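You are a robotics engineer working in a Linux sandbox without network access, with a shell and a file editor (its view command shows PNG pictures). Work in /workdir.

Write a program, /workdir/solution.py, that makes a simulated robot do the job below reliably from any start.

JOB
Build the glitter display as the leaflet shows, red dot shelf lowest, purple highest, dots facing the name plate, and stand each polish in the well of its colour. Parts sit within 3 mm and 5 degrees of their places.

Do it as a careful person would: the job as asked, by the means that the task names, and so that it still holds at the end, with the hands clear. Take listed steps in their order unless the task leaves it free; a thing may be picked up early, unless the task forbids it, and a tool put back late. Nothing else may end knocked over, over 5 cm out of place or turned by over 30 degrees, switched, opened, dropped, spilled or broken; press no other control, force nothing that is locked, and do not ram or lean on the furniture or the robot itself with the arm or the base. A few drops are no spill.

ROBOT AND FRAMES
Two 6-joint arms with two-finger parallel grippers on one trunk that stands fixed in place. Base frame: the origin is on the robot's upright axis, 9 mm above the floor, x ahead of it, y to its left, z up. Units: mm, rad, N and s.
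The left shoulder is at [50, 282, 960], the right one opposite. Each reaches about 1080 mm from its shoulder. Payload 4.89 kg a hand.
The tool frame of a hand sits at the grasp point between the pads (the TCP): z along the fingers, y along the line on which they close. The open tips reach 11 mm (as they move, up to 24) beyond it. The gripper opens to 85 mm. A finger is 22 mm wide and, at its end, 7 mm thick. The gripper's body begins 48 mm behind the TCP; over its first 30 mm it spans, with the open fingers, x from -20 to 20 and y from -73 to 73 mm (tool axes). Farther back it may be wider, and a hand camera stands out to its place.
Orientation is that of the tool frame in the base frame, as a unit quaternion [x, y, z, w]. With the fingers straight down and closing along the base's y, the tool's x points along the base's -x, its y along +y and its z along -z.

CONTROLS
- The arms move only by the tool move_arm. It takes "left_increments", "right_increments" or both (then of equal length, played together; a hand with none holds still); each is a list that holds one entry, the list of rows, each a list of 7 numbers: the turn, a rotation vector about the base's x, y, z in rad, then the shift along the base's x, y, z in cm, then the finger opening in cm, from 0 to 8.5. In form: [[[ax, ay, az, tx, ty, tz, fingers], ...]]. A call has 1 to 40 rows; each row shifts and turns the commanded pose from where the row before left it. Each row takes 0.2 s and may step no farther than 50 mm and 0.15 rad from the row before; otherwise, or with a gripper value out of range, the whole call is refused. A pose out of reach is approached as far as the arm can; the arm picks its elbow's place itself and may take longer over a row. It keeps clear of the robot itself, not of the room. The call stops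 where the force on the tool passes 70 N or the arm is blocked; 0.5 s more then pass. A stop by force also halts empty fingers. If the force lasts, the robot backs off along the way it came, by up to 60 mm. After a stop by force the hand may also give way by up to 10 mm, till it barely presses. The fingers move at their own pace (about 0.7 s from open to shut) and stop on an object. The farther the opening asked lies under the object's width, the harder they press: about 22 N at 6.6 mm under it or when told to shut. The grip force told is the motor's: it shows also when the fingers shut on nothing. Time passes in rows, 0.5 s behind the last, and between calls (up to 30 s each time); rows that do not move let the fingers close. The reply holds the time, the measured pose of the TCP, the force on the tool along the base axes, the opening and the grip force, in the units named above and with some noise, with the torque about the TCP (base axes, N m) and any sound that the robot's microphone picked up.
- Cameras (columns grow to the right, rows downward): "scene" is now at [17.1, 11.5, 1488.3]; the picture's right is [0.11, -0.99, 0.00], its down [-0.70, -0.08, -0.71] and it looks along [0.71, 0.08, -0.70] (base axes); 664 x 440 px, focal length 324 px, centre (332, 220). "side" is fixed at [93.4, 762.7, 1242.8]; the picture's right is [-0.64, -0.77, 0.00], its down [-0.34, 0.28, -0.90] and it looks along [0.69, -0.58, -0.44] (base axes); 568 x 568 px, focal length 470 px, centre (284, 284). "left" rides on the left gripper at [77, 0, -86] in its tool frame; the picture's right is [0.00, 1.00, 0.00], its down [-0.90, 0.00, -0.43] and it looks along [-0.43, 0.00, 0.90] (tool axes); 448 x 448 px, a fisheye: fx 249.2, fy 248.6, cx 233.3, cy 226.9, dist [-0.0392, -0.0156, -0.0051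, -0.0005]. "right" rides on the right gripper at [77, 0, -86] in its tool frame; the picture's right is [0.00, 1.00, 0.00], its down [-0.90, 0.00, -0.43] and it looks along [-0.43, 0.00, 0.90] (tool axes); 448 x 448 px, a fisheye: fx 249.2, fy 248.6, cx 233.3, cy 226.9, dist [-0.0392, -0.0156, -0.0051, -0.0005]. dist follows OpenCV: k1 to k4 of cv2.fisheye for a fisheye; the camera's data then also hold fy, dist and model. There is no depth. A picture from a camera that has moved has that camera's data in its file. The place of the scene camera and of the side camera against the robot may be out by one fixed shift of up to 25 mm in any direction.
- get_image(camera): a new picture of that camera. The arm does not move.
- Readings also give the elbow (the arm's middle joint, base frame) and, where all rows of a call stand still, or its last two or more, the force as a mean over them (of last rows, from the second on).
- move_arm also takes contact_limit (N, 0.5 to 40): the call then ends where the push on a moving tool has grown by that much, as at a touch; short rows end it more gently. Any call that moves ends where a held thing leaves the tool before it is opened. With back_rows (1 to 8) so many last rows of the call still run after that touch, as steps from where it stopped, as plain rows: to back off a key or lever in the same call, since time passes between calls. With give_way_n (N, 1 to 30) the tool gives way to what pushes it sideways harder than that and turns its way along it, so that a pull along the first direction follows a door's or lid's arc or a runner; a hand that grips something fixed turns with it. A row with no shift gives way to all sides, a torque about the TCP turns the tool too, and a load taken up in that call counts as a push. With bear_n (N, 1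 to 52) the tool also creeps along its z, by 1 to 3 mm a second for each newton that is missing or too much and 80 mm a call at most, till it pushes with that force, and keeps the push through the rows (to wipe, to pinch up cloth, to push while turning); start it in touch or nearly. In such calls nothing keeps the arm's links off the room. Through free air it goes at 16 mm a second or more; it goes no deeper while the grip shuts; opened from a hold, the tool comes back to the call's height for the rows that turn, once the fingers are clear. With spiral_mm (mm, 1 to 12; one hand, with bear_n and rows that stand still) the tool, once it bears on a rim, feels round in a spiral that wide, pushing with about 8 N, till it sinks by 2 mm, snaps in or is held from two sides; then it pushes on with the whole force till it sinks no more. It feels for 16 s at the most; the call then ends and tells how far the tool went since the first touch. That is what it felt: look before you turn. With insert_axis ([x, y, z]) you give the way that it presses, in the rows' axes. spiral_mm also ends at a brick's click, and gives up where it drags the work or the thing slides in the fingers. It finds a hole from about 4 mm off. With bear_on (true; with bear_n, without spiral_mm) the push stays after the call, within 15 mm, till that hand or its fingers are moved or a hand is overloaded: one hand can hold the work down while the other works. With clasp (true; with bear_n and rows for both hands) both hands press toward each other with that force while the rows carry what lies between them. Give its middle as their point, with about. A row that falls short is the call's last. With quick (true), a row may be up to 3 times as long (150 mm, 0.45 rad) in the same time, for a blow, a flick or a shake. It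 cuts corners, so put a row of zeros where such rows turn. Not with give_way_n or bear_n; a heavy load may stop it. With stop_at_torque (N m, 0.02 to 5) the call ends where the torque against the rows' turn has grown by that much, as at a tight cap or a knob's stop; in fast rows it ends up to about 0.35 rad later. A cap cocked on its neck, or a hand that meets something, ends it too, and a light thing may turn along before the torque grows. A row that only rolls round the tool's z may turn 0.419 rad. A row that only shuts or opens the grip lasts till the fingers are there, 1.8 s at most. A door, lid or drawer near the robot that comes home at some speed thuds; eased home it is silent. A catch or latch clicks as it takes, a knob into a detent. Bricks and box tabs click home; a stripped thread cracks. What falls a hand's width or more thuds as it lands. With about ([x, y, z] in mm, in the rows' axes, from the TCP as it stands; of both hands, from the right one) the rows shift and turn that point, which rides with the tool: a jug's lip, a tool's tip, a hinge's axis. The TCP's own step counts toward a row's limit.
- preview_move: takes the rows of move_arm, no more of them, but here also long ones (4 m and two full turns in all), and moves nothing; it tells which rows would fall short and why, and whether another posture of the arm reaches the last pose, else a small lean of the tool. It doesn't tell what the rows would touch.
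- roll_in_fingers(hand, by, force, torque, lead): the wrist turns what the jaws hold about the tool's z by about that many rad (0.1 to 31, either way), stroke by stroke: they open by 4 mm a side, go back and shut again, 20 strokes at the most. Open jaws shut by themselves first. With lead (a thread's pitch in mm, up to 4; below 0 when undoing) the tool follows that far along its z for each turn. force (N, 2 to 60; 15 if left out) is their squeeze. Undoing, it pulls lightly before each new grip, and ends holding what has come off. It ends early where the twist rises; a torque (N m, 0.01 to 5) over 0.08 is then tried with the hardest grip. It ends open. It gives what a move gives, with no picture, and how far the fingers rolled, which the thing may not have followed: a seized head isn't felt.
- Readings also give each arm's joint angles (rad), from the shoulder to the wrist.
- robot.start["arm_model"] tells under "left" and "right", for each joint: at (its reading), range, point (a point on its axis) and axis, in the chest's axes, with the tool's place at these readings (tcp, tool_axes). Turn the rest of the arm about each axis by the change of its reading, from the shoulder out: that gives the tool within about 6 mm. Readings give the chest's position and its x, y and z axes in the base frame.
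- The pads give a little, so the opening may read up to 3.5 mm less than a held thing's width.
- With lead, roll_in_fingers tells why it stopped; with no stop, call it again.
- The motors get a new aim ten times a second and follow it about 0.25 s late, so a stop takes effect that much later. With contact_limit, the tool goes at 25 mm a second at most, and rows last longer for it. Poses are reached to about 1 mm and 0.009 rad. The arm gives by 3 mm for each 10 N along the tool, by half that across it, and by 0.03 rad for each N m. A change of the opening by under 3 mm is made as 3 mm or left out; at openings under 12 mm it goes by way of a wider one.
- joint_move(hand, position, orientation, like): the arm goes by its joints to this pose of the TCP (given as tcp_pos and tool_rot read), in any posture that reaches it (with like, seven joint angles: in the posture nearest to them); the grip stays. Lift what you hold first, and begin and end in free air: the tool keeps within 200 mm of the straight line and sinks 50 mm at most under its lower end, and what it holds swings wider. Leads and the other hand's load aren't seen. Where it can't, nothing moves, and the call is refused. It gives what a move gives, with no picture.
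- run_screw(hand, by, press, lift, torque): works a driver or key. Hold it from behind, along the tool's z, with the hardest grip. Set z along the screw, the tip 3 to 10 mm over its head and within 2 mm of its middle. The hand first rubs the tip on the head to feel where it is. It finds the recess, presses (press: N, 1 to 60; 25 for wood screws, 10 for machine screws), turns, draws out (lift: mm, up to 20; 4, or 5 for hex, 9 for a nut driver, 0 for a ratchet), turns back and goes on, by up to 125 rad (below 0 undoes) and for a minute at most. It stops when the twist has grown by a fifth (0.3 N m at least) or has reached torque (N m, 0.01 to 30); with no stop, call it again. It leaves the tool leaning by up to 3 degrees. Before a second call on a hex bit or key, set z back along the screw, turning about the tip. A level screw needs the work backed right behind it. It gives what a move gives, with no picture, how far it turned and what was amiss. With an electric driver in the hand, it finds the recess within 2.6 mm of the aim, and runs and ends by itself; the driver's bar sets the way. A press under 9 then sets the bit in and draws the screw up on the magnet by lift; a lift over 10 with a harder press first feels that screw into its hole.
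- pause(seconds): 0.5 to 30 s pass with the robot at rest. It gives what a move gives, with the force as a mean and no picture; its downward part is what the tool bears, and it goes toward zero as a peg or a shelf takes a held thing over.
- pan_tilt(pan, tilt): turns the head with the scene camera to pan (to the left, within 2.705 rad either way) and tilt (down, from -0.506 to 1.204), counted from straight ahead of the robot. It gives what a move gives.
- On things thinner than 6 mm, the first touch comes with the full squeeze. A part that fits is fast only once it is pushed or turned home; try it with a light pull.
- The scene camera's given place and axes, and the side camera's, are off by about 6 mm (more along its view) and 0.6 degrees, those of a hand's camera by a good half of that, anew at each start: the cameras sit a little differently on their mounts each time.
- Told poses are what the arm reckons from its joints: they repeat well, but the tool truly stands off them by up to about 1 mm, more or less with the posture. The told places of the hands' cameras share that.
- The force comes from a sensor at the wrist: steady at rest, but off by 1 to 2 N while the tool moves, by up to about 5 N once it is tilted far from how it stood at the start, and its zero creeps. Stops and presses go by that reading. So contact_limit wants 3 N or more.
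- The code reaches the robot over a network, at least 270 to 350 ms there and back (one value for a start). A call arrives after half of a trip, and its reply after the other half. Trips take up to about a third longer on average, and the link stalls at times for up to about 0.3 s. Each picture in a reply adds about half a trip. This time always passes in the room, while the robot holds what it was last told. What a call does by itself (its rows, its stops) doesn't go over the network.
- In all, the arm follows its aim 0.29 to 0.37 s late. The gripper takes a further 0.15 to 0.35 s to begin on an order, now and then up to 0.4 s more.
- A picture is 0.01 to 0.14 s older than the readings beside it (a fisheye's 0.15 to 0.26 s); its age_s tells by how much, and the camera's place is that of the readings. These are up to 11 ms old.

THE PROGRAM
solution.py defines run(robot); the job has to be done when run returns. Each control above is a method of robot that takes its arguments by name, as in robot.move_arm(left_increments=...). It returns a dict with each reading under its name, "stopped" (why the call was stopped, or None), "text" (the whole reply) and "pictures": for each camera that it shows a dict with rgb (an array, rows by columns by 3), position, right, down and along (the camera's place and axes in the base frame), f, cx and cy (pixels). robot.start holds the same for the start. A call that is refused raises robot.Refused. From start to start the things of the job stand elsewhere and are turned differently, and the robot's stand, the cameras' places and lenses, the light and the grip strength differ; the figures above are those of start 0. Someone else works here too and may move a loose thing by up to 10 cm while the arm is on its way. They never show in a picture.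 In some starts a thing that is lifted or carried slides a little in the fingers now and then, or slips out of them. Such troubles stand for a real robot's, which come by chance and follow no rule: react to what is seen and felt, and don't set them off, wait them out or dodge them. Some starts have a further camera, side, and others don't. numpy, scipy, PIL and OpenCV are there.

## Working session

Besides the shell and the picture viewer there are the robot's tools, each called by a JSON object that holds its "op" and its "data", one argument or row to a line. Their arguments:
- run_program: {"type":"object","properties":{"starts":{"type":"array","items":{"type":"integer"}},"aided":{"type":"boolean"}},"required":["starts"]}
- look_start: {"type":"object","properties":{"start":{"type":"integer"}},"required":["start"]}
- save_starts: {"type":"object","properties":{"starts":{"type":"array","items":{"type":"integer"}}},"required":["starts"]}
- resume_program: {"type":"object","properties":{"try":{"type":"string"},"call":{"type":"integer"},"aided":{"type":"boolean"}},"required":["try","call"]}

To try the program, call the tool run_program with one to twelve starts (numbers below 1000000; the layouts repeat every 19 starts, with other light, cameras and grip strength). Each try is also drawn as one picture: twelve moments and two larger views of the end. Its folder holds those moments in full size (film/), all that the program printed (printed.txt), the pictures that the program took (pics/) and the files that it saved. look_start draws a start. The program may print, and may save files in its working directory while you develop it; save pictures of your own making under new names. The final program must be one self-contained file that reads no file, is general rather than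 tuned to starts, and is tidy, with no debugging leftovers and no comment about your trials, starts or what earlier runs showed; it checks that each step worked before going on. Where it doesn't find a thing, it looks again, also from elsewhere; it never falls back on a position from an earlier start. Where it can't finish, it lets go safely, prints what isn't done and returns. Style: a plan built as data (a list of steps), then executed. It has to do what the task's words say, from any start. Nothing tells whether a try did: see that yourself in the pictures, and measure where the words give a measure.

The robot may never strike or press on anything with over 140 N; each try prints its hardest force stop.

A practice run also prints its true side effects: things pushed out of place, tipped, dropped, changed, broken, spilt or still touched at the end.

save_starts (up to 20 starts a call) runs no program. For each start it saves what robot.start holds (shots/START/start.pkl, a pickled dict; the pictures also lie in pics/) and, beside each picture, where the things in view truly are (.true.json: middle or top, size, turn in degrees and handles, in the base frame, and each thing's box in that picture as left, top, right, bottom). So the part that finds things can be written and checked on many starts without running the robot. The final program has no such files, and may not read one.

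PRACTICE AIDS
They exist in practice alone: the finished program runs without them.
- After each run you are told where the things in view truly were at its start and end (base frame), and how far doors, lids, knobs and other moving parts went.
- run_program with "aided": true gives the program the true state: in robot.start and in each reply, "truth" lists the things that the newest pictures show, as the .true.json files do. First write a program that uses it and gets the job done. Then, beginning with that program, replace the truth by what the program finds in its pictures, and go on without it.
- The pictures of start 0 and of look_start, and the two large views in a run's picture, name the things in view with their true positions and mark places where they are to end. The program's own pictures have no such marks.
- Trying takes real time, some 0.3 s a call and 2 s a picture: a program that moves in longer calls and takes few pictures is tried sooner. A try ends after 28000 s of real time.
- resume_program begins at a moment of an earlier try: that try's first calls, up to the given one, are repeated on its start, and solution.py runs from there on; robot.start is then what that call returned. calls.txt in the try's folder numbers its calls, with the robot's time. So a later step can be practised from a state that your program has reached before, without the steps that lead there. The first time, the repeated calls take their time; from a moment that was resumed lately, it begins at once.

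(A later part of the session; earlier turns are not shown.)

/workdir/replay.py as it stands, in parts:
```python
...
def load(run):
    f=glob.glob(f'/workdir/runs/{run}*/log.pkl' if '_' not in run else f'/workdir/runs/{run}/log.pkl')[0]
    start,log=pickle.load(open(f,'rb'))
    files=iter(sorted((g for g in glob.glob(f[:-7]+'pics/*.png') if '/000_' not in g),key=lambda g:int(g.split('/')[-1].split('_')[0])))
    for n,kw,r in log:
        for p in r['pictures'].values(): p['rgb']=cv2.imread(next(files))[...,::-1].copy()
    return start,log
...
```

```bash
cd /workdir && cat src/7_planner* src/8_plan*
```

```text
# ---------------------------------------------------------------------------------------------
# Choosing grasps and routes
# ---------------------------------------------------------------------------------------------

HOVER = 45          # the height of the last look over a part's place
CRUISE = 100        # an empty hand travels at least so high over the table
SLIDE = 40          # the plinth is drawn nearer by so much at the most
AWKWARD = 7         # a cost from which a pose is better avoided
LINK_RADIUS = 46


def clearance(centres, radii, parts, enough=25):
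    """For each part, its distance from each row of balls."""
    radii = np.broadcast_to(radii, centres.shape[:2])
    distances = np.full((len(parts), len(centres)), float(enough))
    for part, least in zip(parts, distances):
        skin = apply(part.pose, part.shape.skin)
        beyond = np.maximum(skin.min(0) - centres, centres - skin.max(0))
        near = np.maximum(np.maximum(beyond[..., 0], beyond[..., 1]), beyond[..., 2]) < radii + enough
        np.minimum.at(least, np.nonzero(near)[0], part.distance(centres[near]) - radii[near])
    return distances


class Grasps:
    """The ways to hold a shape, as tool poses in its frame, while it is turned from one pose into another."""

    def __init__(self, shape, start=UPRIGHT, end=UPRIGHT):
        ups, rows = np.array([start[2, :3], end[2, :3]]), []
        floors = [(up, shape.hem if up[2] > 0.9 else np.min(shape.skin @ up) + 2.5) for up in ups]
        for (point, axis, width, cost), angle, sign in product(shape.pinches, np.radians(range(0, 360, 6)), (1, -1)):
            along = Rotation.from_rotvec(angle * axis).apply(np.roll(axis, 1))
            leans = np.arccos(np.clip(-ups @ along, -1, 1))
            if leans.max() > 1.06:
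                continue
            tool = frame(point + (11 - fingertip(width)) * along)
            tool[:3, :3] = np.c_[np.cross(sign * axis, along), sign * axis, along]
            for up, floor in floors:
                lift = max(0, floor - np.min(apply(tool, grid([-11, 11], [0], [fingertip(width)])) @ up))
                tool, cost = shifted(tool, lift * up), cost + 0.3 * lift
            centres, radii = hand_balls(width)
            if np.max(abs(ups @ axis)) < 0.7 and np.min((shape.distance(apply(tool, centres)) - radii)[radii > 4]) > -0.5:
                # A thin part can be taken askew: it swings into line as the fingers shut.
                manners = [(0, 12, 0), (0, 6, 2)] + [(skew, 28, 8) for skew in (-0.42, 0.42) if width <= 12]
                rows += [(tool, tool @ frame(turn=skew * X), width, width + play, cost + 1.25 * leans @ leans + extra)
                         for skew, play, extra in manners]
        self.count = len(rows)
        self.holding, self.taking, self.widths, self.openings, self.costs = (
            np.array([row[i] for row in rows]) for i in range(5))


@dataclass
class Move:
    """One arm's carrying of a part from where it is to a goal."""
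    arm: Arm
    part: Part
    taking: np.ndarray      # the tool's pose in the part's frame before the fingers shut
    holding: np.ndarray     # and after
    width: float
    opening: float
    goal: np.ndarray
    final: bool             # whether the goal is the part's seat and not a spot on the table
    cost: float


class Planner:
    def __init__(self, arms, scene):
        self.arms, self.scene = arms, scene

    def tool_costs(self, arm, tools, openings, obstacles):
        """How awkward it is for the arm to take or leave a part at each tool pose; infinite if it cannot."""
        stretch = np.maximum(arm.stretch(tools), arm.stretch(shifted(tools, HOVER * Z)))
        roll = abs(arm.roll(tools))
        possible = (stretch < STRETCH_LIMIT - 2) & (roll < ROLL_LIMIT) & (tools[:, 2, 2] < -0.45)
        costs = np.where(possible, 2 * ramp(stretch, 770, STRETCH_LIMIT) ** 2 + 0.15 * roll, np.inf)
        for opening in set(openings[possible]):
            chosen = possible & (openings == opening)
            hand, radii = hand_balls(opening)
            links = arm.link_balls(tools[chosen])
            centres = np.concatenate([apply(tools[chosen], hand), links], 1)
            radii = np.r_[radii, np.full(links.shape[1], LINK_RADIUS)]
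            bulky = radii > 20
            room = np.min([clearance(centres + rise * Z, radii + 5 * bulky, obstacles, 12) for rise in (0, 20, HOVER)], 0)
            height = np.min((centres[..., 2] - radii)[:, bulky], 1) - self.scene.table
            costs[chosen] += np.where((room.min(0) > 0.3) & (height > 15),
                                      4 * np.sum(ramp(room, 12, 0) ** 3, 0) + ramp(height, 100, 15), np.inf)
        return costs

    def options(self, shape, pose, tools, openings, so_far, obstacles):
        """For each arm and grasp: the cost with the shape at that pose, and the best of its turns that look alike."""
        turns = shape.turns() if lean_of(pose) < 0.1 else UPRIGHT[None]
        count = len(turns)
        costs = np.zeros((count, len(self.arms), len(tools))) + so_far
        for index, arm in enumerate(self.arms):
            usable = np.isfinite(costs[0, index])
            poses = (pose @ turns[:, None] @ tools[usable]).reshape(-1, 4, 4)
            costs[:, index, usable] += self.tool_costs(arm, poses, np.tile(openings[usable], count),
                                                       obstacles).reshape(count, -1)
        return costs.min(0), turns[costs.argmin(0)]

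    def taking(self, part, grasps, obstacles):
        return self.options(part.shape, part.pose, grasps.taking, grasps.openings, grasps.costs, obstacles)

    def leaving(self, part, grasps, goal, so_far):
        return self.options(part.shape, goal, grasps.holding, grasps.widths + part.shape.play, so_far,
                            self.scene.others(part))

    def gets_cut_off(self, part, built):
        """Whether the part can be taken now, but hardly once the given parts stand."""
        grasps, around = Grasps(part.shape, part.pose), self.scene.others(part)
        return self.taking(part, grasps, around + built)[0].min() > self.taking(part, grasps, around)[0].min() + 6

    def moves(self, part, rest, goals, final=False):
        """The best move to each of the goals that the part can be taken to; in all it lies in the same way."""
        grasps = Grasps(part.shape, part.pose, rest)
        if grasps.count:
            taking, turns = self.taking(part, grasps, self.scene.others(part))
            for goal in goals if np.isfinite(taking.min()) else []:
                costs, end_turns = self.leaving(part, grasps, goal, taking)
                arm, i = best = np.unravel_index(costs.argmin(), costs.shape)
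                if np.isfinite(costs[best]):
                    yield Move(self.arms[arm], part, turns[best] @ grasps.taking[i], turns[best] @ grasps.holding[i],
                               grasps.widths[i], grasps.openings[i], goal @ end_turns[best] @ inverse(turns[best]),
                               final, costs[best])

    def stopovers(self, part, rest, seat):
        """Moves that leave the part on the table in the given rest, with the cost of going on from there."""
        ends = [UPRIGHT, *(ON_END if len(part.shape.rests) > 3 else [])]
        onward = [grasps for grasps in (Grasps(part.shape, rest, end) for end in ends) if grasps.count][0]
        if rest is UPRIGHT:
            later = self.leaving(part, onward, seat, onward.costs)[0]
        else:
            later = onward.costs + (25 if Grasps(part.shape, rest).count else 50)
        for move in islice(self.moves(part, rest, self.spots(part, rest)[:200]), 30):
            again = self.options(part.shape, move.goal, onward.taking, onward.openings, later, self.scene.others(part))[0]
            yield replace(move, cost=move.cost + 4 + again.min())

    def next_move(self, part, seat, direct=True):
        """The move that takes the part to its seat, or else to a spot from where it is easier to take it there."""
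        moves = list(self.moves(part, UPRIGHT, [seat], True)) if direct and self.scene.stands(part) else []
        for rest in part.shape.rests:
            if min((move.cost for move in moves), default=np.inf) > (5 if rest is UPRIGHT else 30):
                moves += self.stopovers(part, rest, seat)
        moves = [move for move in moves if np.isfinite(move.cost)]
        if not moves:
            raise Trouble("no way was found to take it to its seat")
        return min(moves, key=lambda move: move.cost)

    def plinth_move(self, steps):
        """The short slide of the plinth that brings the seats of these steps into easy reach, if they are not."""
        plinth, around = self.scene.plinth, self.scene.others(self.scene.plinth)
        seats = [(step, Grasps(step.part.shape)) for step in steps]

        def worst_seat(pose):
            return max(self.options(step.part.shape, pose @ step.seat, grasps.holding, grasps.widths, grasps.costs,
                                    [replace(plinth, pose=pose)])[0].min() for step, grasps in seats)

        moves, now = [], worst_seat(plinth.pose)
        if now > AWKWARD:
            grasps = Grasps(plinth.shape)
            taking = self.taking(plinth, grasps, around)[0]
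            for shift in np.r_[SLIDE * circle(12), 0.6 * SLIDE * circle(12)]:
                goal = shifted(plinth.pose, shift)
                if min(replace(plinth, pose=goal).distance(apply(part.pose, part.shape.skin)).min() for part in around) > 10:
                    costs = self.leaving(plinth, grasps, goal, taking)[0]
                    arm, i = np.unravel_index(costs.argmin(), costs.shape)
                    moves.append(Move(self.arms[arm], plinth, grasps.taking[i], grasps.holding[i], grasps.widths[i],
                                      grasps.widths[i] + 6, goal, False, worst_seat(goal) + 0.1 * costs.min()))
        return min((move for move in moves if move.cost < now), key=lambda move: move.cost, default=None)

    def spots(self, part, rest):
        """Free poses on the table, those in easy reach of both arms first."""
        yaws = np.arange(12 // (part.shape.symmetry or 12) if rest is UPRIGHT else 12) * np.pi / 6
        places = grid(range(560, 1000, 40), range(-480, 481, 40), [self.scene.table])
        poses = np.array([frame(place, yaw * Z) for place in places for yaw in yaws]) @ part.shape.set_down(rest, 0)
        poses = poses[self.scene.on_table(apply(poses, part.shape.skin)).all(1)]
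        room = clearance(apply(poses, part.shape.skin), 0, self.scene.others(part), 60).min(0)
        far = np.max([norm(poses[:, :3, 3] - arm.root) for arm in self.arms], 0)
        return [poses[i] for i in np.argsort(far - 2 * room) if room[i] > 20]

    def free_rise(self, arm, poses, opening):
        """How far each of the poses has to be raised for the arm and its load to be clear of everything."""
        hand, radii = hand_balls(opening)
        if arm.load:
            skin = apply(arm.held, arm.load.shape.skin)
            hand, radii = np.r_[hand, skin], np.r_[radii, np.full(len(skin), 4)]
        rises = np.zeros(len(poses))
        for rise in range(0, 300, 10):
            raised = arm.drawn_in(shifted(poses, rise * Z))
            centres, obstacles = apply(raised, hand), self.scene.others(arm.load)
            rises[(np.min(centres[..., 2] - radii, 1) < self.scene.table + (12 if arm.load else CRUISE))
                  | (clearance(centres, radii, obstacles).min(0) < 15)
                  | (clearance(arm.link_balls(raised), LINK_RADIUS, obstacles).min(0) < 20)] = rise + 10
        return rises

    def route(self, arm, goal):
        """Poses that lead up, across and down to the goal. A load is carried no higher than it has to be."""
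        if not self.scene.others():
            return list(arm.sweep(arm.aim, goal))
        across = arm.sweep(arm.aim, goal)
        if arm.load:
            across[:, 2, 3] = across[:, 2, 3].min()
        heights = across[:, 2, 3] + self.free_rise(arm, across, arm.opening if arm.load else WIDE)
        apart = abs(np.arange(len(across)) - np.arange(len(across))[:, None])
        heights[[0, -1]] = np.maximum(heights[[0, -1]], (arm.aim[2, 3], goal[2, 3]))
        across[:, 2, 3] = np.max(heights - 25 * np.maximum(apart - 1, 0), 1)
        across = arm.drawn_in(across)
        return [across[0], *across, across[-1], goal]


# ---------------------------------------------------------------------------------------------
# The job
# ---------------------------------------------------------------------------------------------

@dataclass(eq=False)
class Step:
    part: Part
    seat: np.ndarray            # the part's pose in the plinth's frame
    needs: list                 # the steps that have to be done before
    way_in: tuple = ((0, 0, HOVER), (0, 0, 13))     # the places that the part passes, from its seat


def make_plan():
    """The leaflet's steps, in its order."""
    cheeks = [Step(Part(f"{side} cheek", cheek_shape()), frame((x, CHEEK_Y, SLOT_FLOOR)), [])
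              for side, x in (("left", -CHEEK_X), ("right", CHEEK_X))]
    shelves = []
    for row, (y, z) in zip(ROWS, STEPS):
        shelves.append(Step(Part(f"{row[0]} dot shelf", shelf_shape(row)), frame((0, CHEEK_Y + y, SLOT_FLOOR + z)),
                            cheeks + shelves, way_in=((0, -4, HOVER), (0, -4, 20), (0, 0, 17))))
    polishes = [Step(Part(f"{colour} polish", polish_shape(colour)), shelf.seat @ frame((x, 0, WELL_FLOOR)), shelves)
                for shelf, row in zip(shelves, ROWS) for colour, x in zip(row, well_places(row))]
    plate = Step(Part("name plate", plate_shape()), frame((0, PLATE_Y, SLOT_FLOOR)), shelves)
    return [*cheeks, *shelves, *reversed(polishes), plate]
```

```bash
cd /workdir && cat src/9_job*
```

```text
SURVEYS = ([(720, 120, 0.26), (840, 180, 0.17), (720, 340, 0.26), (840, 460, 0.17), (720, 560, 0.26)],
           [(560, 350, 0), (620, 20, 0), (820, 20, 0.4), (900, 320, 0.5), (860, 640, 0.35), (620, 700, 0.1)])
IN_HAND = np.array([6, 1e-3, 6, 1e-5, 0.15, 1e-5])      # the ways in which a part can slide between the pads
TRIES = 10


class Builder:
    def __init__(self, robot, plan):
        self.robot, self.plan = robot, plan
        self.arms = [Arm(robot, name) for name in ("left", "right")]
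        self.scene = Scene([step.part for step in plan])
        self.planner = Planner(self.arms, self.scene)

    # Looking for parts

    def viewpoint(self, arm, x, y, tilt):
        """The tool pose that holds the camera high over (x, y)."""
        pose = frame(turn=-tilt * Y) @ DOWN
        return arm.drawn_in(shifted(pose, (x, y, arm.root[2] + 110) - pose[:3, :3] @ arm.told_mount[:3, 3]))

    def survey(self):
        """Looks over the whole table, and again from elsewhere if a part is still missing."""
        views = []
        for stations in SURVEYS:
            for arm in self.arms:
                pictures = []
                self.make_room(arm)
                for x, y, tilt in stations:
                    self.travel(arm, self.viewpoint(arm, x, arm.side * y, tilt))
                    pictures.append(arm.picture())
                if arm.mount is arm.told_mount:
                    arm.mount = calibrate(pictures, arm.told_mount)
                views += map(arm.view, pictures)
            if self.scene.table is None:
                self.scene.find_table(views)
            if self.scene.table is not None:
                self.scene.identify(views, (480, -800), (1250, 900), fallen=stations is SURVEYS[-1])
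            if not self.scene.missing():
                return

    def look_around(self, place):
        arm = min(self.arms, key=lambda arm: norm(place - arm.root) - 100 * arm.is_out())
        views = []
        for x, y in ((-130, -90), (0, -50), (0, 50), (-130, 90)):
            self.travel(arm, self.viewpoint(arm, place[0] + x, place[1] + y, 0.2))
            views.append(arm.look())
        return views

    def find(self, *needed):
        """Looks for the parts that have left their places, first near them and then everywhere."""
        for part in self.scene.missing():
            if not part.found and part.pose is not None:
                place = part.pose[:3, 3]
                views = self.look_around(place)
                self.scene.review(views, self.scene.others())
                for fallen in (False, True):
                    self.scene.identify(views, place[:2] - 280, place[:2] + 280, fallen)
                note('refound', part, part.found)  #DBG
        if not all(part.found for part in needed):
            self.survey()
        for part in needed:
            if not part.found:
                raise Trouble(f"the {part.name} is not to be seen")

    # Moving

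    def make_room(self, arm):
        for other in self.arms:
            if other is not arm and other.is_out():
                other.follow(self.planner.route(other, other.home))

    def travel(self, arm, goal):
        self.make_room(arm)
        arm.follow(self.planner.route(arm, goal), settle=2)

    def over(self, arm, tool):
        """The lowest pose over this one where the wide open hand is clear of everything."""
        return arm.drawn_in(shifted(tool, max(HOVER, *self.planner.free_rise(arm, tool[None], WIDE)) * Z))

    def let_go(self, arm):
        """Opens the fingers just enough, rises, and opens them wide."""
        if arm.asked == 0:
            arm.grip(arm.opening + (arm.load.shape.play if arm.load else 9))
        arm.load = None
        clear = self.over(arm, arm.aim)
        arm.follow([arm.drawn_in(shifted(arm.aim, rise * Z)) for rise in (10, 25, HOVER)] + [clear])
        arm.grip(WIDE)

    def fit_in_hand(self, arm, view, held):
        pads = view.tool @ frame((fingertip(arm.opening) - 11) * Z)
        fit = self.scene.fit(arm.load, view.tool @ held, [view], freedom=IN_HAND, pivot=pads, reaches=(12, 9, 7, 5, 3, 2, 2))
        note('hand', arm.load, fit, view.tool @ held, pads)  #DBG
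        return replace(fit, pose=inverse(view.tool) @ fit.pose)

    def take(self, move):
        arm, part, expected = move.arm, move.part, move.part.pose
        self.travel(arm, self.over(arm, expected @ move.taking))
        view = arm.look()
        self.scene.measure(part, view)
        around = [other for other in self.scene.others(part) if other.seat is None]
        self.scene.review([view], around)
        if gap(part.shape, expected, part.pose) > 6 or not all(other.found for other in around):
            raise Trouble("something has been moved")
        tool = part.pose @ move.taking
        arm.grip(move.opening)
        arm.feel([shifted(tool, 35 * Z), shifted(tool, 3 * Z), tool], 6)
        if arm.tool[2, 3] - tool[2, 3] > 2.5:
            raise Trouble("the fingers met something on their way down")
        arm.grip(0)
        note('grip', part, arm.opening)  #DBG
        if abs(arm.opening - move.width) > 3.5:
            self.scene.lose(part)
            raise Trouble("the fingers did not get hold of it")
        miss = inverse(arm.tool) @ tool
        arm.load, arm.held = part, frame(miss[:3, 3] * (1, 0, 1), turn_of(miss) * Y) @ inverse(move.holding)

    def carry(self, move, step):
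        arm, part, plinth = move.arm, move.part, self.scene.plinth
        self.take(move)
        taken, first = arm.held, self.fit_in_hand(arm, arm.look(), arm.held)
        goal, seat = move.goal, inverse(plinth.pose) @ move.goal

        def way_in():
            offsets = np.array(step.way_in) @ plinth.pose[:3, :3].T if move.final else [(0, 0, 20), (0, 0, 6)]
            return [shifted(goal @ inverse(arm.held), offset) for offset in (*offsets, 0)]

        self.travel(arm, way_in()[0])
        for _ in range(3):
            view = arm.look()
            again = self.fit_in_hand(arm, view, first.pose if part.shape.symmetry else taken)
            if gap(part.shape, first.pose, again.pose) > 2.5 and part.shape.symmetry:
                arm.held = again.pose @ inverse(first.pose) @ taken
            part.pose = view.tool @ arm.held
            if not move.final:
                arm.feel([*way_in()[:-1], shifted(way_in()[-1], -5 * Z)], 4)
                break
            self.scene.measure(plinth, view)
            goal = plinth.pose @ seat
            if self.insert(arm, way_in()):
                break
            arm.follow([shifted(arm.aim, 10 * Z), *way_in()[-2::-1]], settle=2)
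        else:
            raise Trouble("it would not go into its seat")
        part.pose, part.seat = goal, seat if move.final else None
        self.let_go(arm)
        if move.final:
            view = arm.look()
            self.scene.measure(plinth, view)
            note('seated', part, self.scene.fit(part, part.pose, [view]))  #DBG
            self.scene.review([view], [part])

    def insert(self, arm, way):
        """Lowers the load along the way, feeling round for its seat if need be; tells whether it went home."""
        *way, home = way
        for aside in np.r_[[(0, 0, 0)], 1.8 * circle(6)]:
            s = arm.feel([*way[:-1], shifted(way[-1], aside), shifted(home, aside - 4 * Z)], 7)
            short = arm.tool[2, 3] - home[2, 3]
            note('insert', arm.load, short, aside[:2], bool(s))  #DBG
            if short < (2 if arm.load.shape.symmetry else 5):
                return True
            arm.follow([shifted(arm.aim, max(13 - short, 3) * Z)])
            way = [shifted(home, (arm.aim - home)[2, 3] * Z)]
        return False

    def recover(self):
        """Brings both hands back into free air, open and empty."""
        for arm in self.arms:
            if arm.load:
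                part = arm.load
                part.pose = arm.tool @ arm.held
                arm.grip(0) if arm.opening > 6 else None
                self.scene.lose(part)
            if arm.asked < WIDE:
                self.let_go(arm)

    def bring(self, step, direct=True):
        """Takes a part to its seat, or only to a handy spot."""
        part, plinth = step.part, self.scene.plinth
        for _ in range(TRIES):
            try:
                self.recover()
                self.find(part, plinth)
                for seat in step.seat @ part.shape.turns():
                    if part.seat is None and gap(part.shape, part.pose, plinth.pose @ seat) < 3.5:
                        part.seat = seat
                if part.seat is not None:
                    return
                move = self.planner.next_move(part, plinth.pose @ step.seat, direct)
                note('MOVE', part, move)  #DBG
                self.carry(move, step)
                if not direct:
                    return
            except Trouble as trouble:
                print(f"{part.name}: {trouble}")
                if 'not to be seen' in str(trouble) or 'no way' in str(trouble) or 'would not' in str(trouble): raise SystemError from None  #DBG

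    def prepare(self):
        self.survey()
        self.find(self.scene.plinth)
        self.scene.mark_ground()
        move = self.planner.plinth_move([step for step in self.plan if step.part.shape.symmetry == 1])
        if move:
            note('MOVE', move.part, move)  #DBG
            self.take(move)
            move.arm.feel([move.goal @ move.holding], 25)
            self.scene.put(move.part, move.goal)
            self.let_go(move.arm)
            self.scene.measure(move.part, move.arm.look())
        for index, step in enumerate(self.plan):
            built = [replace(earlier.part, pose=self.scene.plinth.pose @ earlier.seat) for earlier in self.plan[:index]]
            if step.part.found and self.scene.stands(step.part) and self.planner.gets_cut_off(step.part, built):
                self.bring(step, direct=False)


def run(robot):
    plan = make_plan()
    builder = Builder(robot, plan)
    builder.prepare()
    for step in plan:
        if all(earlier.part.seat is not None for earlier in step.needs):
            builder.bring(step)
    builder.make_room(None)
    print("Not done:", [step.part.name for step in plan if step.part.seat is None])
```

View /workdir/start0/pics/000_scene.png

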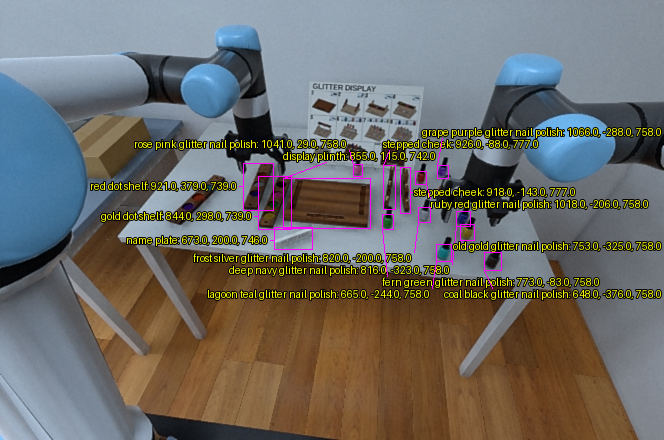

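```bash
cd /workdir && cat data.py t_views.py t_seat.py fakesim.py replay.py pick.py calls.py; ls runs; ls runs/008_start2
```

```text
"""Views with truth from a recorded run."""
import glob,pickle,os,cv2,numpy as np
from dev import *
class Run:
    def __init__(s,name):
        s.d=d=f'/workdir/runs/{name}/'; s.name=name; s.start,s.log=pickle.load(open(d+'log.pkl','rb'))
        s.idx=[i+1 for i,c in enumerate(s.log) if c[0]=='get_image']
        s.files=dict(zip(s.idx,sorted((f for f in glob.glob(d+'pics/*.png') if '/000_' not in f),key=lambda g:int(g.split('/')[-1].split('_')[0]))))
        s.told={h:inverse(frame(s.start[h+'_tcp_pos'],Rotation.from_quat(s.start[h+'_tool_rot']).as_rotvec()))@camera_pose(s.start['pictures'][h]) for h in('left','right')}
        f=f'/tmp/mount_{name}.pkl'
        if not os.path.exists(f): pickle.dump({h:calibrate([s.pic(i) for i in [i for i in s.idx if s.hand(i)==h][:5]],s.told[h]) for h in s.told},open(f,'wb'))
        s.mount=pickle.load(open(f,'rb')); s.notes=open(d+'notes.txt').read().split('\n')
        if s.start.get('truth'): s.table=s.start['truth'][0]['foot_top_z'][0]
    def hand(s,i): return s.log[i-1][1]['camera']
    def pic(s,i): return dict(s.log[i-1][2]['pictures'][s.hand(i)],rgb=cv2.imread(s.files[i])[...,::-1].copy())
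    def view(s,i):
        h=s.hand(i); p=s.pic(i); op=[c[2][h+'_opening'] for c in s.log[:i] if c[0]=='move_arm'][-1]
        return View(p,camera_pose(p)@inverse(s.told[h]),s.mount[h],min(op,WIDE))
    def truth(s,i): return s.log[i-1][2]['truth'] if i else s.start['truth']
    def true_pose(s,part,i=0,near=None):
        key={'polish':part.name.split()[0]+' glitter','cheek':'cheek'}.get(part.kind,part.name); tt=[t for t in s.truth(i) if key in t['name']]
        if not tt: return None
        t=tt[-1] if part.name=='right cheek' else tt[0]
        return frame(t['centre'],np.radians(t['yaw'])*Z)@frame(turn=np.radians(t['tilt'])*X)@frame(-Z*{'polish':27,'cheek':45.6,'shelf':8,'plate':15,'plinth':11}[part.kind])
def crop(view,centre,size=60,scale=4,parts=(),others=(),gain=1):
    c=view.project(np.array(centre,float)); M=np.array([[-scale,0,scale*(c[0]+size)],[0,-scale,scale*(c[1]+size)]])
    im=cv2.warpAffine(np.clip((view.rgb[...,::-1]*200-160)*gain+160,0,255).astype('uint8'),M,(2*size*scale,)*2,flags=cv2.INTER_CUBIC)
    if parts:
        for p in view.project(view.outline(parts,others)[0]): cv2.circle(im,(M@[*p,1]).round().astype(int),1,(0,255,0),-1)
    return im
RUNS=[os.path.basename(d) for d in sorted(glob.glob('/workdir/runs/00[89]_*'))]
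"""Re-fits all recorded close views with the current vision code; scene state from the truth."""
import sys,re
from data import *
from collections import defaultdict
def scene_at(r,i):
    plan=make_plan(); sc=Scene([s.part for s in plan]); sc.table=r.table; T={}
    for j in [0]+[j for j in r.idx if j<=i]:
        ch=[t for t in r.truth(j) if 'cheek' in t['name']]
        for p in sc.parts:
            P=r.true_pose(p,j)
            if P is not None and (p.kind!='cheek' or len(ch)==2): p.pose,p.found=P,True
    done=[m[2] for m in (re.match(r'(\d+) insert ([a-z ]+) ',l) for l in r.notes) if m and int(m[1])<i]
    a,b=plan[0].part,plan[1].part
    if 'left cheek' in done and norm((b.pose-sc.plinth.pose@plan[0].seat)[:3,3])<norm((a.pose-sc.plinth.pose@plan[0].seat)[:3,3]): a.pose,b.pose=b.pose,a.pose
    for s in plan:
        if s.part.name in done and (s.part.pose is None or norm((s.part.pose-sc.plinth.pose@s.seat)[:3,3])<30): s.part.seat=s.seat
    sc.put(sc.plinth,sc.plinth.pose)
    return sc,{s.part.name:s for s in plan}
def cases(tag,word,runs=RUNS):
    for name in runs:
        r=Run(name); seen=set()
        for l in r.notes:
            m=re.match(rf'(\d+) {tag} ([a-z ]+?) (seen|\d)',l)
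            if m and word in m[2]:
                i=int(m[1])+(tag=='grip')
                if i in r.idx: sc,steps=scene_at(r,i); yield r,i,sc,steps.get(m[2])
def brief(f,ref):
    d=inverse(ref)@f.pose; return f"s{f.seen:.2f} e{f.edges:.2f} p{f.paint:.2f} {d[:3,3].round(1)}{np.degrees(turn_of(d)).round(1)}"
from t_views import *
SNUG=np.array([0.3,0.3,0.2,1e-4,1e-4,0.003])
def cocked(shape):
    low,high=shape.skin.min(0),shape.skin.max(0)
    ways=circle(6) if not shape.symmetry else [s*np.eye(3)[np.argmax(high[:2])] for s in(1,-1)]
    half=high[:2].max(); out=[]
    for w in ways: out.append(frame(3*w)@frame(-half*w)@frame(turn=4/half*np.cross(w,Z))@frame(half*w))
    return out
S=defaultdict(list)
for r,i,sc,st in cases('seated','',RUNS[int(sys.argv[1])::2]):
    p=st.part; v=r.view(i)
    if p.seat is None: continue
    f=sc.fit(sc.plinth,sc.plinth.pose,[v]); sc.put(sc.plinth,f.pose); S['plinth'].append((f.score,0,f'{r.name}:{i}'))
    a=sc.fit(p,p.pose,[v],freedom=SNUG,reaches=(3,2,2)); b=max(sc.fit(p,p.pose@c,[v],freedom=SNUG,reaches=(3,2,2)).edges for c in cocked(p.shape))
    S[p.kind].append((a.edges-b,a.score,f'{r.name}:{i} {p.name[:4]} {a.edges:.2f}/{b:.2f}'))
for k,v in S.items():
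    v.sort(); print(k,len(v),np.percentile([x[0] for x in v],[5,25,50]).round(2).tolist(),np.percentile([x[1] for x in v],[0,5,50]).round(2).tolist(),[x[2] for x in v[:4]])
"""Blind smoke test of the motion code: perfect robot, vision stubbed."""
import sys,pickle,time,dev
from dev import *
from truthlib import truth
class Fake:
    class Refused(Exception): pass
    def __init__(s,n):
        s.start=pickle.load(open(f'shots/{n}/start.pkl','rb')); s.p={h:frame(s.start[h+'_tcp_pos'],np.pi*Y) for h in('left','right')}; s.rows=0; s.w=0
    def move_arm(s,**k):
        h='left' if 'left_increments' in k else 'right'; R=np.array(k[h+'_increments'][0]); assert len(R)<=40 and norm(R[:,:3]).max()<.15 and norm(R[:,3:6]).max()<5
        for r in R: s.p[h]=nudged(s.p[h],np.r_[10*r[3:6],r[:3]],frame(s.p[h][:3,3])); a=B.arms[h=='right']; assert a.stretch(s.p[h])<815.5 and abs(a.roll(s.p[h]))<3.04,(a.stretch(s.p[h]),a.roll(s.p[h]))
        s.rows+=len(R)
        return {h+'_tcp_pos':s.p[h][:3,3],h+'_tool_rot':Rotation.from_matrix(s.p[h][:3,:3]).as_quat(),h+'_opening':R[-1,6]*10 or s.w,'stopped':None}
n=int(sys.argv[1]); rob=Fake(n); plan=make_plan(); B=Builder(rob,plan); sc=B.scene; T=truth(n); sc.table=T[0]['foot_top_z'][0]
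for p in sc.parts:
    tt=[t for t in T if {'polish':p.name.split()[0]+' glitter','cheek':'cheek'}.get(p.kind,p.name) in t['name']]
    t=tt[0] if tt else dict(centre=[800,560],yaw=0); tt and T.remove(t); sc.put(p,frame([*t['centre'][:2],sc.table],np.radians(t['yaw'])*Z))
    if p.name in sys.argv[2:]: p.pose=p.shape.set_down(p.pose@p.shape.rests[-1],sc.table)
B.survey=lambda:0; Arm.look=lambda s:s; sc.measure=sc.review=lambda *a:0; B.fit_in_hand=lambda a,v,h:Fit(h); sc.fit=lambda *a,**k:0
def nt(tag,part,*a):
    if tag=='MOVE':
        rob.w=a[0].width
        if part.name in sys.argv[2:]: note(tag,part,*a)
dev.note=nt; t0=time.time(); B.prepare()
for st in plan: B.bring(st)
print('rows',rob.rows,'cpu',time.time()-t0)
import sys,pickle,glob,cv2
def load(run):
    f=glob.glob(f'/workdir/runs/{run}*/log.pkl' if '_' not in run else f'/workdir/runs/{run}/log.pkl')[0]
    start,log=pickle.load(open(f,'rb'))
    files=iter(sorted((g for g in glob.glob(f[:-7]+'pics/*.png') if '/000_' not in g),key=lambda g:int(g.split('/')[-1].split('_')[0])))
    for n,kw,r in log:
        for p in r['pictures'].values(): p['rgb']=cv2.imread(next(files))[...,::-1].copy()
    return start,log
class Stop(BaseException): pass
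class Fake:
    REPLAY=True
    class Refused(Exception): pass
    def __init__(s,run,upto=10**9): s.start,s.log=load(run); s.i=0; s.upto=upto
    def nxt(s,name):
        if s.i>=min(s.upto,len(s.log)) or s.log[s.i][0]!=name: raise Stop(s.i)
        s.i+=1; return s.log[s.i-1][2]
    def move_arm(s,**k): return s.nxt('move_arm')
    def get_image(s,**k): return s.nxt('get_image')
    def pause(s,**k): return s.nxt('pause')
if __name__=='__main__':
    import dev
    try: dev.run(Fake(sys.argv[1],*map(int,sys.argv[2:])))
    except Stop as e: print('replay stopped',e)
import sys,glob,cv2
from mont import mont
ims=[]
for a in sys.argv[3:]:
    run,ns=a.split(':'); d=f'/workdir/runs/{run}/'
    idx=[int(l.split()[0]) for l in open(d+'calls.txt') if 'get_image' in l]; fs=sorted((f for f in glob.glob(d+'pics/*.png') if '/000_' not in f),key=lambda g:int(g.split('/')[-1].split('_')[0]))
    idx=idx[len(idx)-len(fs):]
    for n in map(int,ns.split(',')):
        j=min(range(len(idx)),key=lambda j:abs(idx[j]-n)); im=((cv2.imread(fs[j])[::-1,::-1]/255.)**.7*255).astype('uint8').copy(); cv2.putText(im,f'{run[4:]}:{idx[j]}',(4,20),0,.7,(0,255,255),2); ims.append(im)
mont(ims,'/workdir/pics/a.png',int(sys.argv[1]),float(sys.argv[2]))
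"""calls.py RUN a b : compact list of the calls a..b from log.pkl"""
import sys,pickle,numpy as np
np.set_printoptions(suppress=True,precision=1,linewidth=200)
st,log=pickle.load(open(f'runs/{sys.argv[1]}/log.pkl','rb'))
for i in range(int(sys.argv[2]),min(len(log),int(sys.argv[3]))+1):
    n,k,r=log[i-1]
    if n!='move_arm': print(i,n,k); continue
    h='left' if 'left_increments' in k else 'right'; R=np.array(k[h+'_increments'][0])
    print(i,h[0],len(R),'d',R[:,3:6].sum(0)*10,'op',round(R[-1,6]*10,1),{a:b for a,b in k.items() if 'incr' not in a} or '','->t',r['t'],r[h+'_tcp_pos'],'F',r[h+'_ft_force'],'op',r[h+'_opening'],r['stopped'] or '', [l for l in r['text'].split('\n') if 'sound' in l or 'heard' in l] or '')
002_start0
003_start0
005_start1
005_start10
005_start13
005_start18
005_start3
005_start4
006_start7
007_start0
007_start11
007_start14
007_start3
007_start4
007_start8
008_start0
008_start11
008_start12
008_start15
008_start16
008_start2
008_start3
008_start4
008_start5
008_start6
008_start7
008_start9
009_start1
009_start10
009_start13
009_start17
009_start8
calls.txt
film
film.png
log.pkl
notes.txt
pics
printed.txt
solution.py
```

```bash
cd /workdir && cat exp_ins.py; for s in 0 4 7 12 15; do echo == $s; grep -v -E "^[0-9]+ (cmp|grip|hand|insert|seated|MOVE) " runs/008_start$s/notes.txt | cut -c1-200 | head -20; done; cat runs/008_start2/printed.txt | cut -c1-300 | head; sed -n 1,40p runs/008_start2/notes.txt
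```

```text
_insert = Builder.insert
RNG = np.random.default_rng(0)
def exp_insert(self, arm, way):
    part, plinth = arm.load, self.scene.plinth
    if part.name in ('gold dot shelf', 'purple dot shelf') or part.kind == 'polish' and part.name != 'teal polish': return _insert(self, arm, way)
    rel = [inverse(plinth.pose) @ w for w in way]
    for size, strat in product((1.3, 2.6) if part.kind != 'polish' else (4,), 'ABCD'):
        way = [plinth.pose @ r for r in rel]; home = way[-1]
        a = RNG.uniform(0, 6.28); off = size * np.array([np.cos(a), np.sin(a), 0])
        arm.feel([*way[:-2], shifted(way[-2], off), shifted(home, off - 4 * Z)], 15 if strat == 'C' else 4)
        s0, t0 = arm.tool[2, 3] - home[2, 3], DEV['last']['t']; before = arm.tool
        try:
            if s0 > 1.5:
                if strat == 'A': arm.send([arm.aim] * 15, bear_n=9, give_way_n=1.5, insert_axis=[0, 0, -1])
                if strat == 'B': arm.send([arm.aim] * 2, bear_n=9, spiral_mm=4, insert_axis=[0, 0, -1])
                if strat == 'D': arm.send([shifted(arm.aim, r * c) for r, c in zip(np.r_[np.linspace(0.8, 3, 29), 0], np.tile(circle(10), (3, 1)))], bear_n=5, insert_axis=[0, 0, -1])
        except Trouble as e: print('EXP', strat, str(e)[:200])
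        s1 = arm.tool[2, 3] - home[2, 3]; t1 = DEV['last']['t']; after = arm.tool
        txt = [l for l in DEV['last']['text'].split('\n') if not l.startswith(('left_', 'right_', 'chest', 'head', 't:', 'stopped in')) and 'allow a turn' not in l]
        if s1 > 2:
            arm.follow([shifted(arm.aim, max(14 - s1, 3) * Z)])
            if not _insert(self, arm, way[-2:]): print('EXP could not seat'); return False
        arm.grip(arm.opening + part.shape.play); arm.follow([shifted(arm.aim, 1 * Z)]); arm.follow([home], 1); arm.grip(0)
        arm.follow([shifted(arm.aim, 10 * Z), *way[-2::-1]], settle=2)
        view = arm.look(); f = self.fit_in_hand(arm, view, arm.held); part.pose = view.tool @ arm.held
        old = plinth.pose; self.scene.measure(plinth, view)
        print('EXP', part.kind, strat, size, f'{s0:.1f} {s1:.1f} t {t1 - t0:.1f} plinth {gap(plinth.shape, old, plinth.pose):.1f} turn {np.degrees(norm(turn_of(after @ inverse(before)))):.1f}', txt)
    return _insert(self, arm, [plinth.pose @ r for r in rel])
Builder.insert = exp_insert
== 0
purple polish: the plinth is not where it was
163 refound plinth True
black polish: the right arm fell short
184 ident black polish seen 0.36 e 0.73 p 0.80 d[0.0 0.0 32.0][-14.5 -7.9 -0.3] T[12.1 -11.7 -36.7] tilt65
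184 refound black polish True
black polish: no way was found to take it to its seat
Traceback (most recent call last):
  File "solution.py", line 1370, in run
    try: _run(Recorder(robot))
         ~~~~^^^^^^^^^^^^^^^^^
  File "solution.py", line 1323, in run
    builder.bring(step)
    ~~~~~~~~~~~~~^^^^^^
  File "solution.py", line 1297, in bring
    if 'not to be seen' in str(trouble) or 'no way' in str(trouble) or 'would not' in str(trouble): raise SystemError from None  #DBG
                                                                                                    ^^^^^^^^^^^^^^^^^^^^^^^^^^^
SystemError

== 4
green polish: it slipped out of the fingers
219 ident green polish seen 1.00 e 0.25 p 0.19 d[0.0 0.0 0.0][0.0 -0.0 0.0] T[-16.6 -5.7 11.3] tilt93
219 ident green polish seen 1.00 e 0.92 p 0.72 d[0.0 0.0 17.0][123.2 14.6 -117.2] T[-1.4 -1.0 -0.0] tilt93
219 refound green polish True
name plate: it slipped out of the fingers
name plate: it slipped out of the fingers
317 ident name plate seen 1.00 e 0.47 p 0.75 d[0.0 0.0 0.0][-0.0 -0.0 79.7] T[-7.9 1.7 10.3] y-0.3 tilt90
317 ident name plate seen 1.00 e 0.53 p 0.69 d[0.0 0.0 10.1][5.6 2.9 80.4] T[-8.2 0.6 20.4] y0.4 tilt90
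317 refound name plate False
338 ident name plate seen 1.00 e 0.49 p 0.80 d[0.0 0.0 0.0][0.0 0.0 80.3] T[-8.7 0.0 10.3] y0.3 tilt90
364 ident name plate seen 1.00 e 0.52 p 0.80 d[0.0 0.0 -6.2][-13.0 12.3 79.6] T[-7.6 3.5 3.6] y-0.1 tilt90
name plate: the name plate is not to be seen
Traceback (most recent call last):
  File "solution.py", line 1370, in run
    try: _run(Recorder(robot))
         ~~~~^^^^^^^^^^^^^^^^^
  File "solution.py", line 1323, in run
    builder.bring(step)
    ~~~~~~~~~~~~~^^^^^^
  File "solution.py", line 1297, in bring
== 7
22 ident name plate seen 1.00 e 0.34 p 0.60 d[0.0 0.0 0.0][0.0 -0.0 89.7] T[413.7 213.3 -0.1] y5.7
48 ident name plate seen 1.00 e 0.86 p 0.99 d[0.0 0.0 0.0][0.0 0.0 84.0] T[-0.9 0.5 -0.1] y0.0
purple polish: the fingers met something on their way down
black polish: the fingers met something on their way down
black polish: the fingers met something on their way down
black polish: the fingers met something on their way down
black polish: the fingers met something on their way down
black polish: the fingers met something on their way down
black polish: the fingers met something on their way down
black polish: the fingers met something on their way down
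black polish: the fingers met something on their way down
black polish: the fingers met something on their way down
black polish: the fingers met something on their way down
silver polish: the fingers met something on their way down
silver polish: the left arm fell short
Not done: ['black polish']
== 12
22 ident name plate seen 0.57 e 0.36 p 0.66 d[0.0 0.0 0.0][-0.0 0.0 82.9] T[-9.0 -0.6 -0.2] y-2.1
48 ident name plate seen 1.00 e 0.81 p 0.99 d[0.0 0.0 0.0][0.0 -0.0 85.2] T[0.1 -0.3 -0.2] y0.2
name plate: it would not go into its seat
Traceback (most recent call last):
  File "solution.py", line 1370, in run
    try: _run(Recorder(robot))
         ~~~~^^^^^^^^^^^^^^^^^
  File "solution.py", line 1323, in run
    builder.bring(step)
    ~~~~~~~~~~~~~^^^^^^
  File "solution.py", line 1297, in bring
    if 'not to be seen' in str(trouble) or 'no way' in str(trouble) or 'would not' in str(trouble): raise SystemError from None  #DBG
                                                                                                    ^^^^^^^^^^^^^^^^^^^^^^^^^^^
SystemError

== 15
22 ident name plate seen 1.00 e 0.27 p 0.68 d[0.0 0.0 0.0][-0.0 0.0 81.2] T[423.0 100.6 0.8] y25.2
48 ident name plate seen 1.00 e 0.62 p 0.95 d[0.0 0.0 2.0][17.2 8.7 56.0] T[-3.8 2.0 2.1] y0.4
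right cheek: the fingers met something on their way down
right cheek: the fingers met something on their way down
orange polish: the fingers met something on their way down
orange polish: the fingers met something on their way down
orange polish: the fingers met something on their way down
orange polish: the fingers met something on their way down
orange polish: the fingers met something on their way down
orange polish: the fingers met something on their way down
orange polish: the fingers met something on their way down
orange polish: the fingers met something on their way down
pink polish: the fingers met something on their way down
pink polish: the fingers met something on their way down
pink polish: the fingers met something on their way down
green polish: the fingers met something on their way down
green polish: the fingers met something on their way down
gold polish: the fingers met something on their way down
gold polish: the fingers met something on their way down
navy polish: the fingers met something on their way down
22 ident orange polish seen 1.00 e 0.66 p 0.60 d[0.0 0.0 0.0][-0.0 0.0 -0.0] T[-1.5 -0.8 -0.6]
22 ident black polish seen 0.51 e 0.51 p 0.76 d[0.0 0.0 0.0][0.0 0.0 -0.0] T[-1.5 -2.6 -0.6]
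22 MOVE left cheek right lean 18 roll 0.1>0.6 at [0.0 -12.0 36.0] cost 1.3 final True goal [857.3 118.7 757.4]
24 cmp left cheek seen 1.00 e 0.93 p 0.99 d[1.2 -0.1 0.2][-0.0 -0.0 -0.2] T[-0.4 -0.4 -0.8] y-0.0
27 grip left cheek 16.0
28 hand left cheek seen 0.59 e 0.91 p 0.69 d[-0.3 -0.0 -0.5][0.0 -1.4 -0.0] T[-0.8 -0.4 0.3] y0.2
30 hand left cheek seen 0.59 e 0.80 p 0.66 d[0.2 0.0 -0.3][0.0 0.5 0.0] T[-1.0 -0.5 0.9] y0.1
30 cmp plinth seen 0.64 e 1.00 p 0.92 d[0.1 0.1 -0.0][-0.0 0.0 -0.0] T[-0.1 -0.4 -0.6] y-0.2
31 insert left cheek 5.0 [0.0 0.0] True F[[0.1, 0.9, -1.5]]
33 insert left cheek 4.2 [1.8 0.0] True F[[0.3, 0.8, -1.0]]
35 insert left cheek 2.3 [0.9 1.6] True F[[0.2, 0.7, 0.0]]
37 insert left cheek 1.9 [-0.9 1.6] True F[[0.6, 0.7, 0.0]]
41 cmp plinth seen 0.91 e 0.81 p 0.91 d[-0.4 0.8 0.7][-0.0 0.0 0.1] T[-0.6 0.3 0.1] y-0.1
41 seated left cheek seen 0.93 e 0.89 p 0.87 d[0.7 0.0 0.3][-0.0 0.0 0.0] T[-0.5 -0.4 -0.7] y-0.1
41 MOVE right cheek right lean 0 roll 0.3>0.3 at [0.0 10.0 36.0] cost 0.1 final True goal [836.5 -105.5 757.4]
43 cmp right cheek seen 1.00 e 0.99 p 1.00 d[1.3 -0.1 0.5][-0.0 -0.0 -0.1] T[0.1 -0.1 -0.5] y-0.2
46 grip right cheek 16.0
47 hand right cheek seen 0.50 e 0.87 p 0.93 d[-0.3 -0.0 0.7][0.0 0.9 -0.0] T[0.6 -0.2 -1.4] y-0.2
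49 hand right cheek seen 0.50 e 0.58 p 0.96 d[0.2 -0.0 -0.1][0.0 0.5 -0.0] T[-0.0 -0.3 -1.0] y-0.2
49 cmp plinth seen 0.34 e 1.00 p 1.00 d[-0.3 -0.9 0.5][-0.0 -0.0 0.3] T[-0.9 -0.5 -0.1] y0.1
50 insert right cheek -0.0 [0.0 0.0] True F[[0.0, -0.7, 1.5]]
54 cmp plinth seen 0.66 e 0.80 p 1.00 d[0.3 -0.2 0.6][0.0 0.0 -0.0] T[-0.6 -0.7 -0.0] y0.1
54 seated right cheek seen 1.00 e 0.84 p 0.99 d[0.5 -0.2 0.1][-0.0 -0.0 -0.2] T[-0.4 0.3 -0.9] y-0.1
54 MOVE red dot shelf left lean 0 roll 0.1>1.3 at [-0.0 0.0 13.5] cost 1.9 final True goal [796.8 10.3 779.4]
57 cmp red dot shelf seen 1.00 e 0.87 p 1.00 d[0.3 0.1 -0.2][0.0 0.0 0.0] T[-0.1 0.1 -0.8] y0.5
60 grip red dot shelf 48.0
61 hand red dot shelf seen 0.74 e 0.72 p 0.98 d[1.0 -0.0 -1.6][0.0 -0.1 -0.0] T[-1.0 0.1 0.8] y0.3
63 hand red dot shelf seen 0.74 e 0.66 p 0.79 d[0.3 -0.0 -0.6][-0.0 0.3 -0.0] T[0.4 1.3 1.1] y0.1
63 cmp plinth seen 0.34 e 0.84 p 0.99 d[0.6 1.5 0.3][0.0 0.0 -0.1] T[-0.0 0.7 -0.3] y0.0
64 insert red dot shelf -0.5 [0.0 0.0] True F[[0.1, -1.3, 1.4]]
68 cmp plinth seen 0.85 e 0.84 p 0.96 d[-0.3 0.4 0.6][-0.0 -0.0 0.0] T[-0.3 1.2 -0.0] y0.0
68 seated red dot shelf seen 1.00 e 0.84 p 0.87 d[-0.2 -0.0 -0.3][0.0 0.0 0.0] T[-0.1 0.2 -0.9] y0.0
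68 MOVE gold dot shelf left lean 6 roll 0.0>-1.8 at [0.0 -0.0 14.6] cost 2.5 final True goal [846.9 7.9 807.4]
70 cmp gold dot shelf seen 1.00 e 0.84 p 1.00 d[0.1 0.0 0.4][0.0 -0.0 0.0] T[0.3 0.2 -0.2] y0.1
70 LOST name plate seen 0.71 e 0.39 p 0.88 d[-7.6 -8.4 -0.0][0.0 -0.0 -0.6] T[-9.4 -9.9 -0.6] y-0.8
gold dot shelf: something has been moved
78 refound name plate True
78 MOVE gold dot shelf left lean 6 roll 0.0>-1.8 at [0.0 -0.0 14.6] cost 2.5 final True goal [846.9 7.9 807.4]
80 cmp gold dot shelf seen 1.00 e 0.85 p 1.00 d[-0.3 0.1 0.5][0.0 -0.0 -0.0] T[-0.0 0.3 -0.1] y0.1
83 grip gold dot shelf 48.0
```

```bash
cd /workdir && grep -h -E "spiral" runs/009_start*/notes.txt | cut -c1-330 | head -40; python3 - <<'E'
import pickle
st,log=pickle.load(open('/workdir/runs/009_start1/log.pkl','rb'))
for n,k,r in log:
    if 'spiral_mm' in k: print(r['text']); print(list(r.keys())); break
for run in ('008_start0','008_start4','008_start7','008_start12','008_start15'):
    st,log=pickle.load(open(f'/workdir/runs/{run}/log.pkl','rb'))
    for i,(n,k,r) in enumerate(log):
        if r.get('stopped') and 'left the tool' in r['stopped']: print(run,i+1,r['stopped'],r['left_opening'],r['right_opening'],[l for l in r['text'].split('\n') if 'sound' in l.lower() or 'thud' in l])
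E
```

```text
008_start4 207 stopped in row 4 (left hand): the held thing left the tool; the commanded pose is now the measured one 0.0 85.1 []
008_start4 306 stopped in row 4 (left hand): the held thing left the tool; the commanded pose is now the measured one 0.0 85.1 []
```

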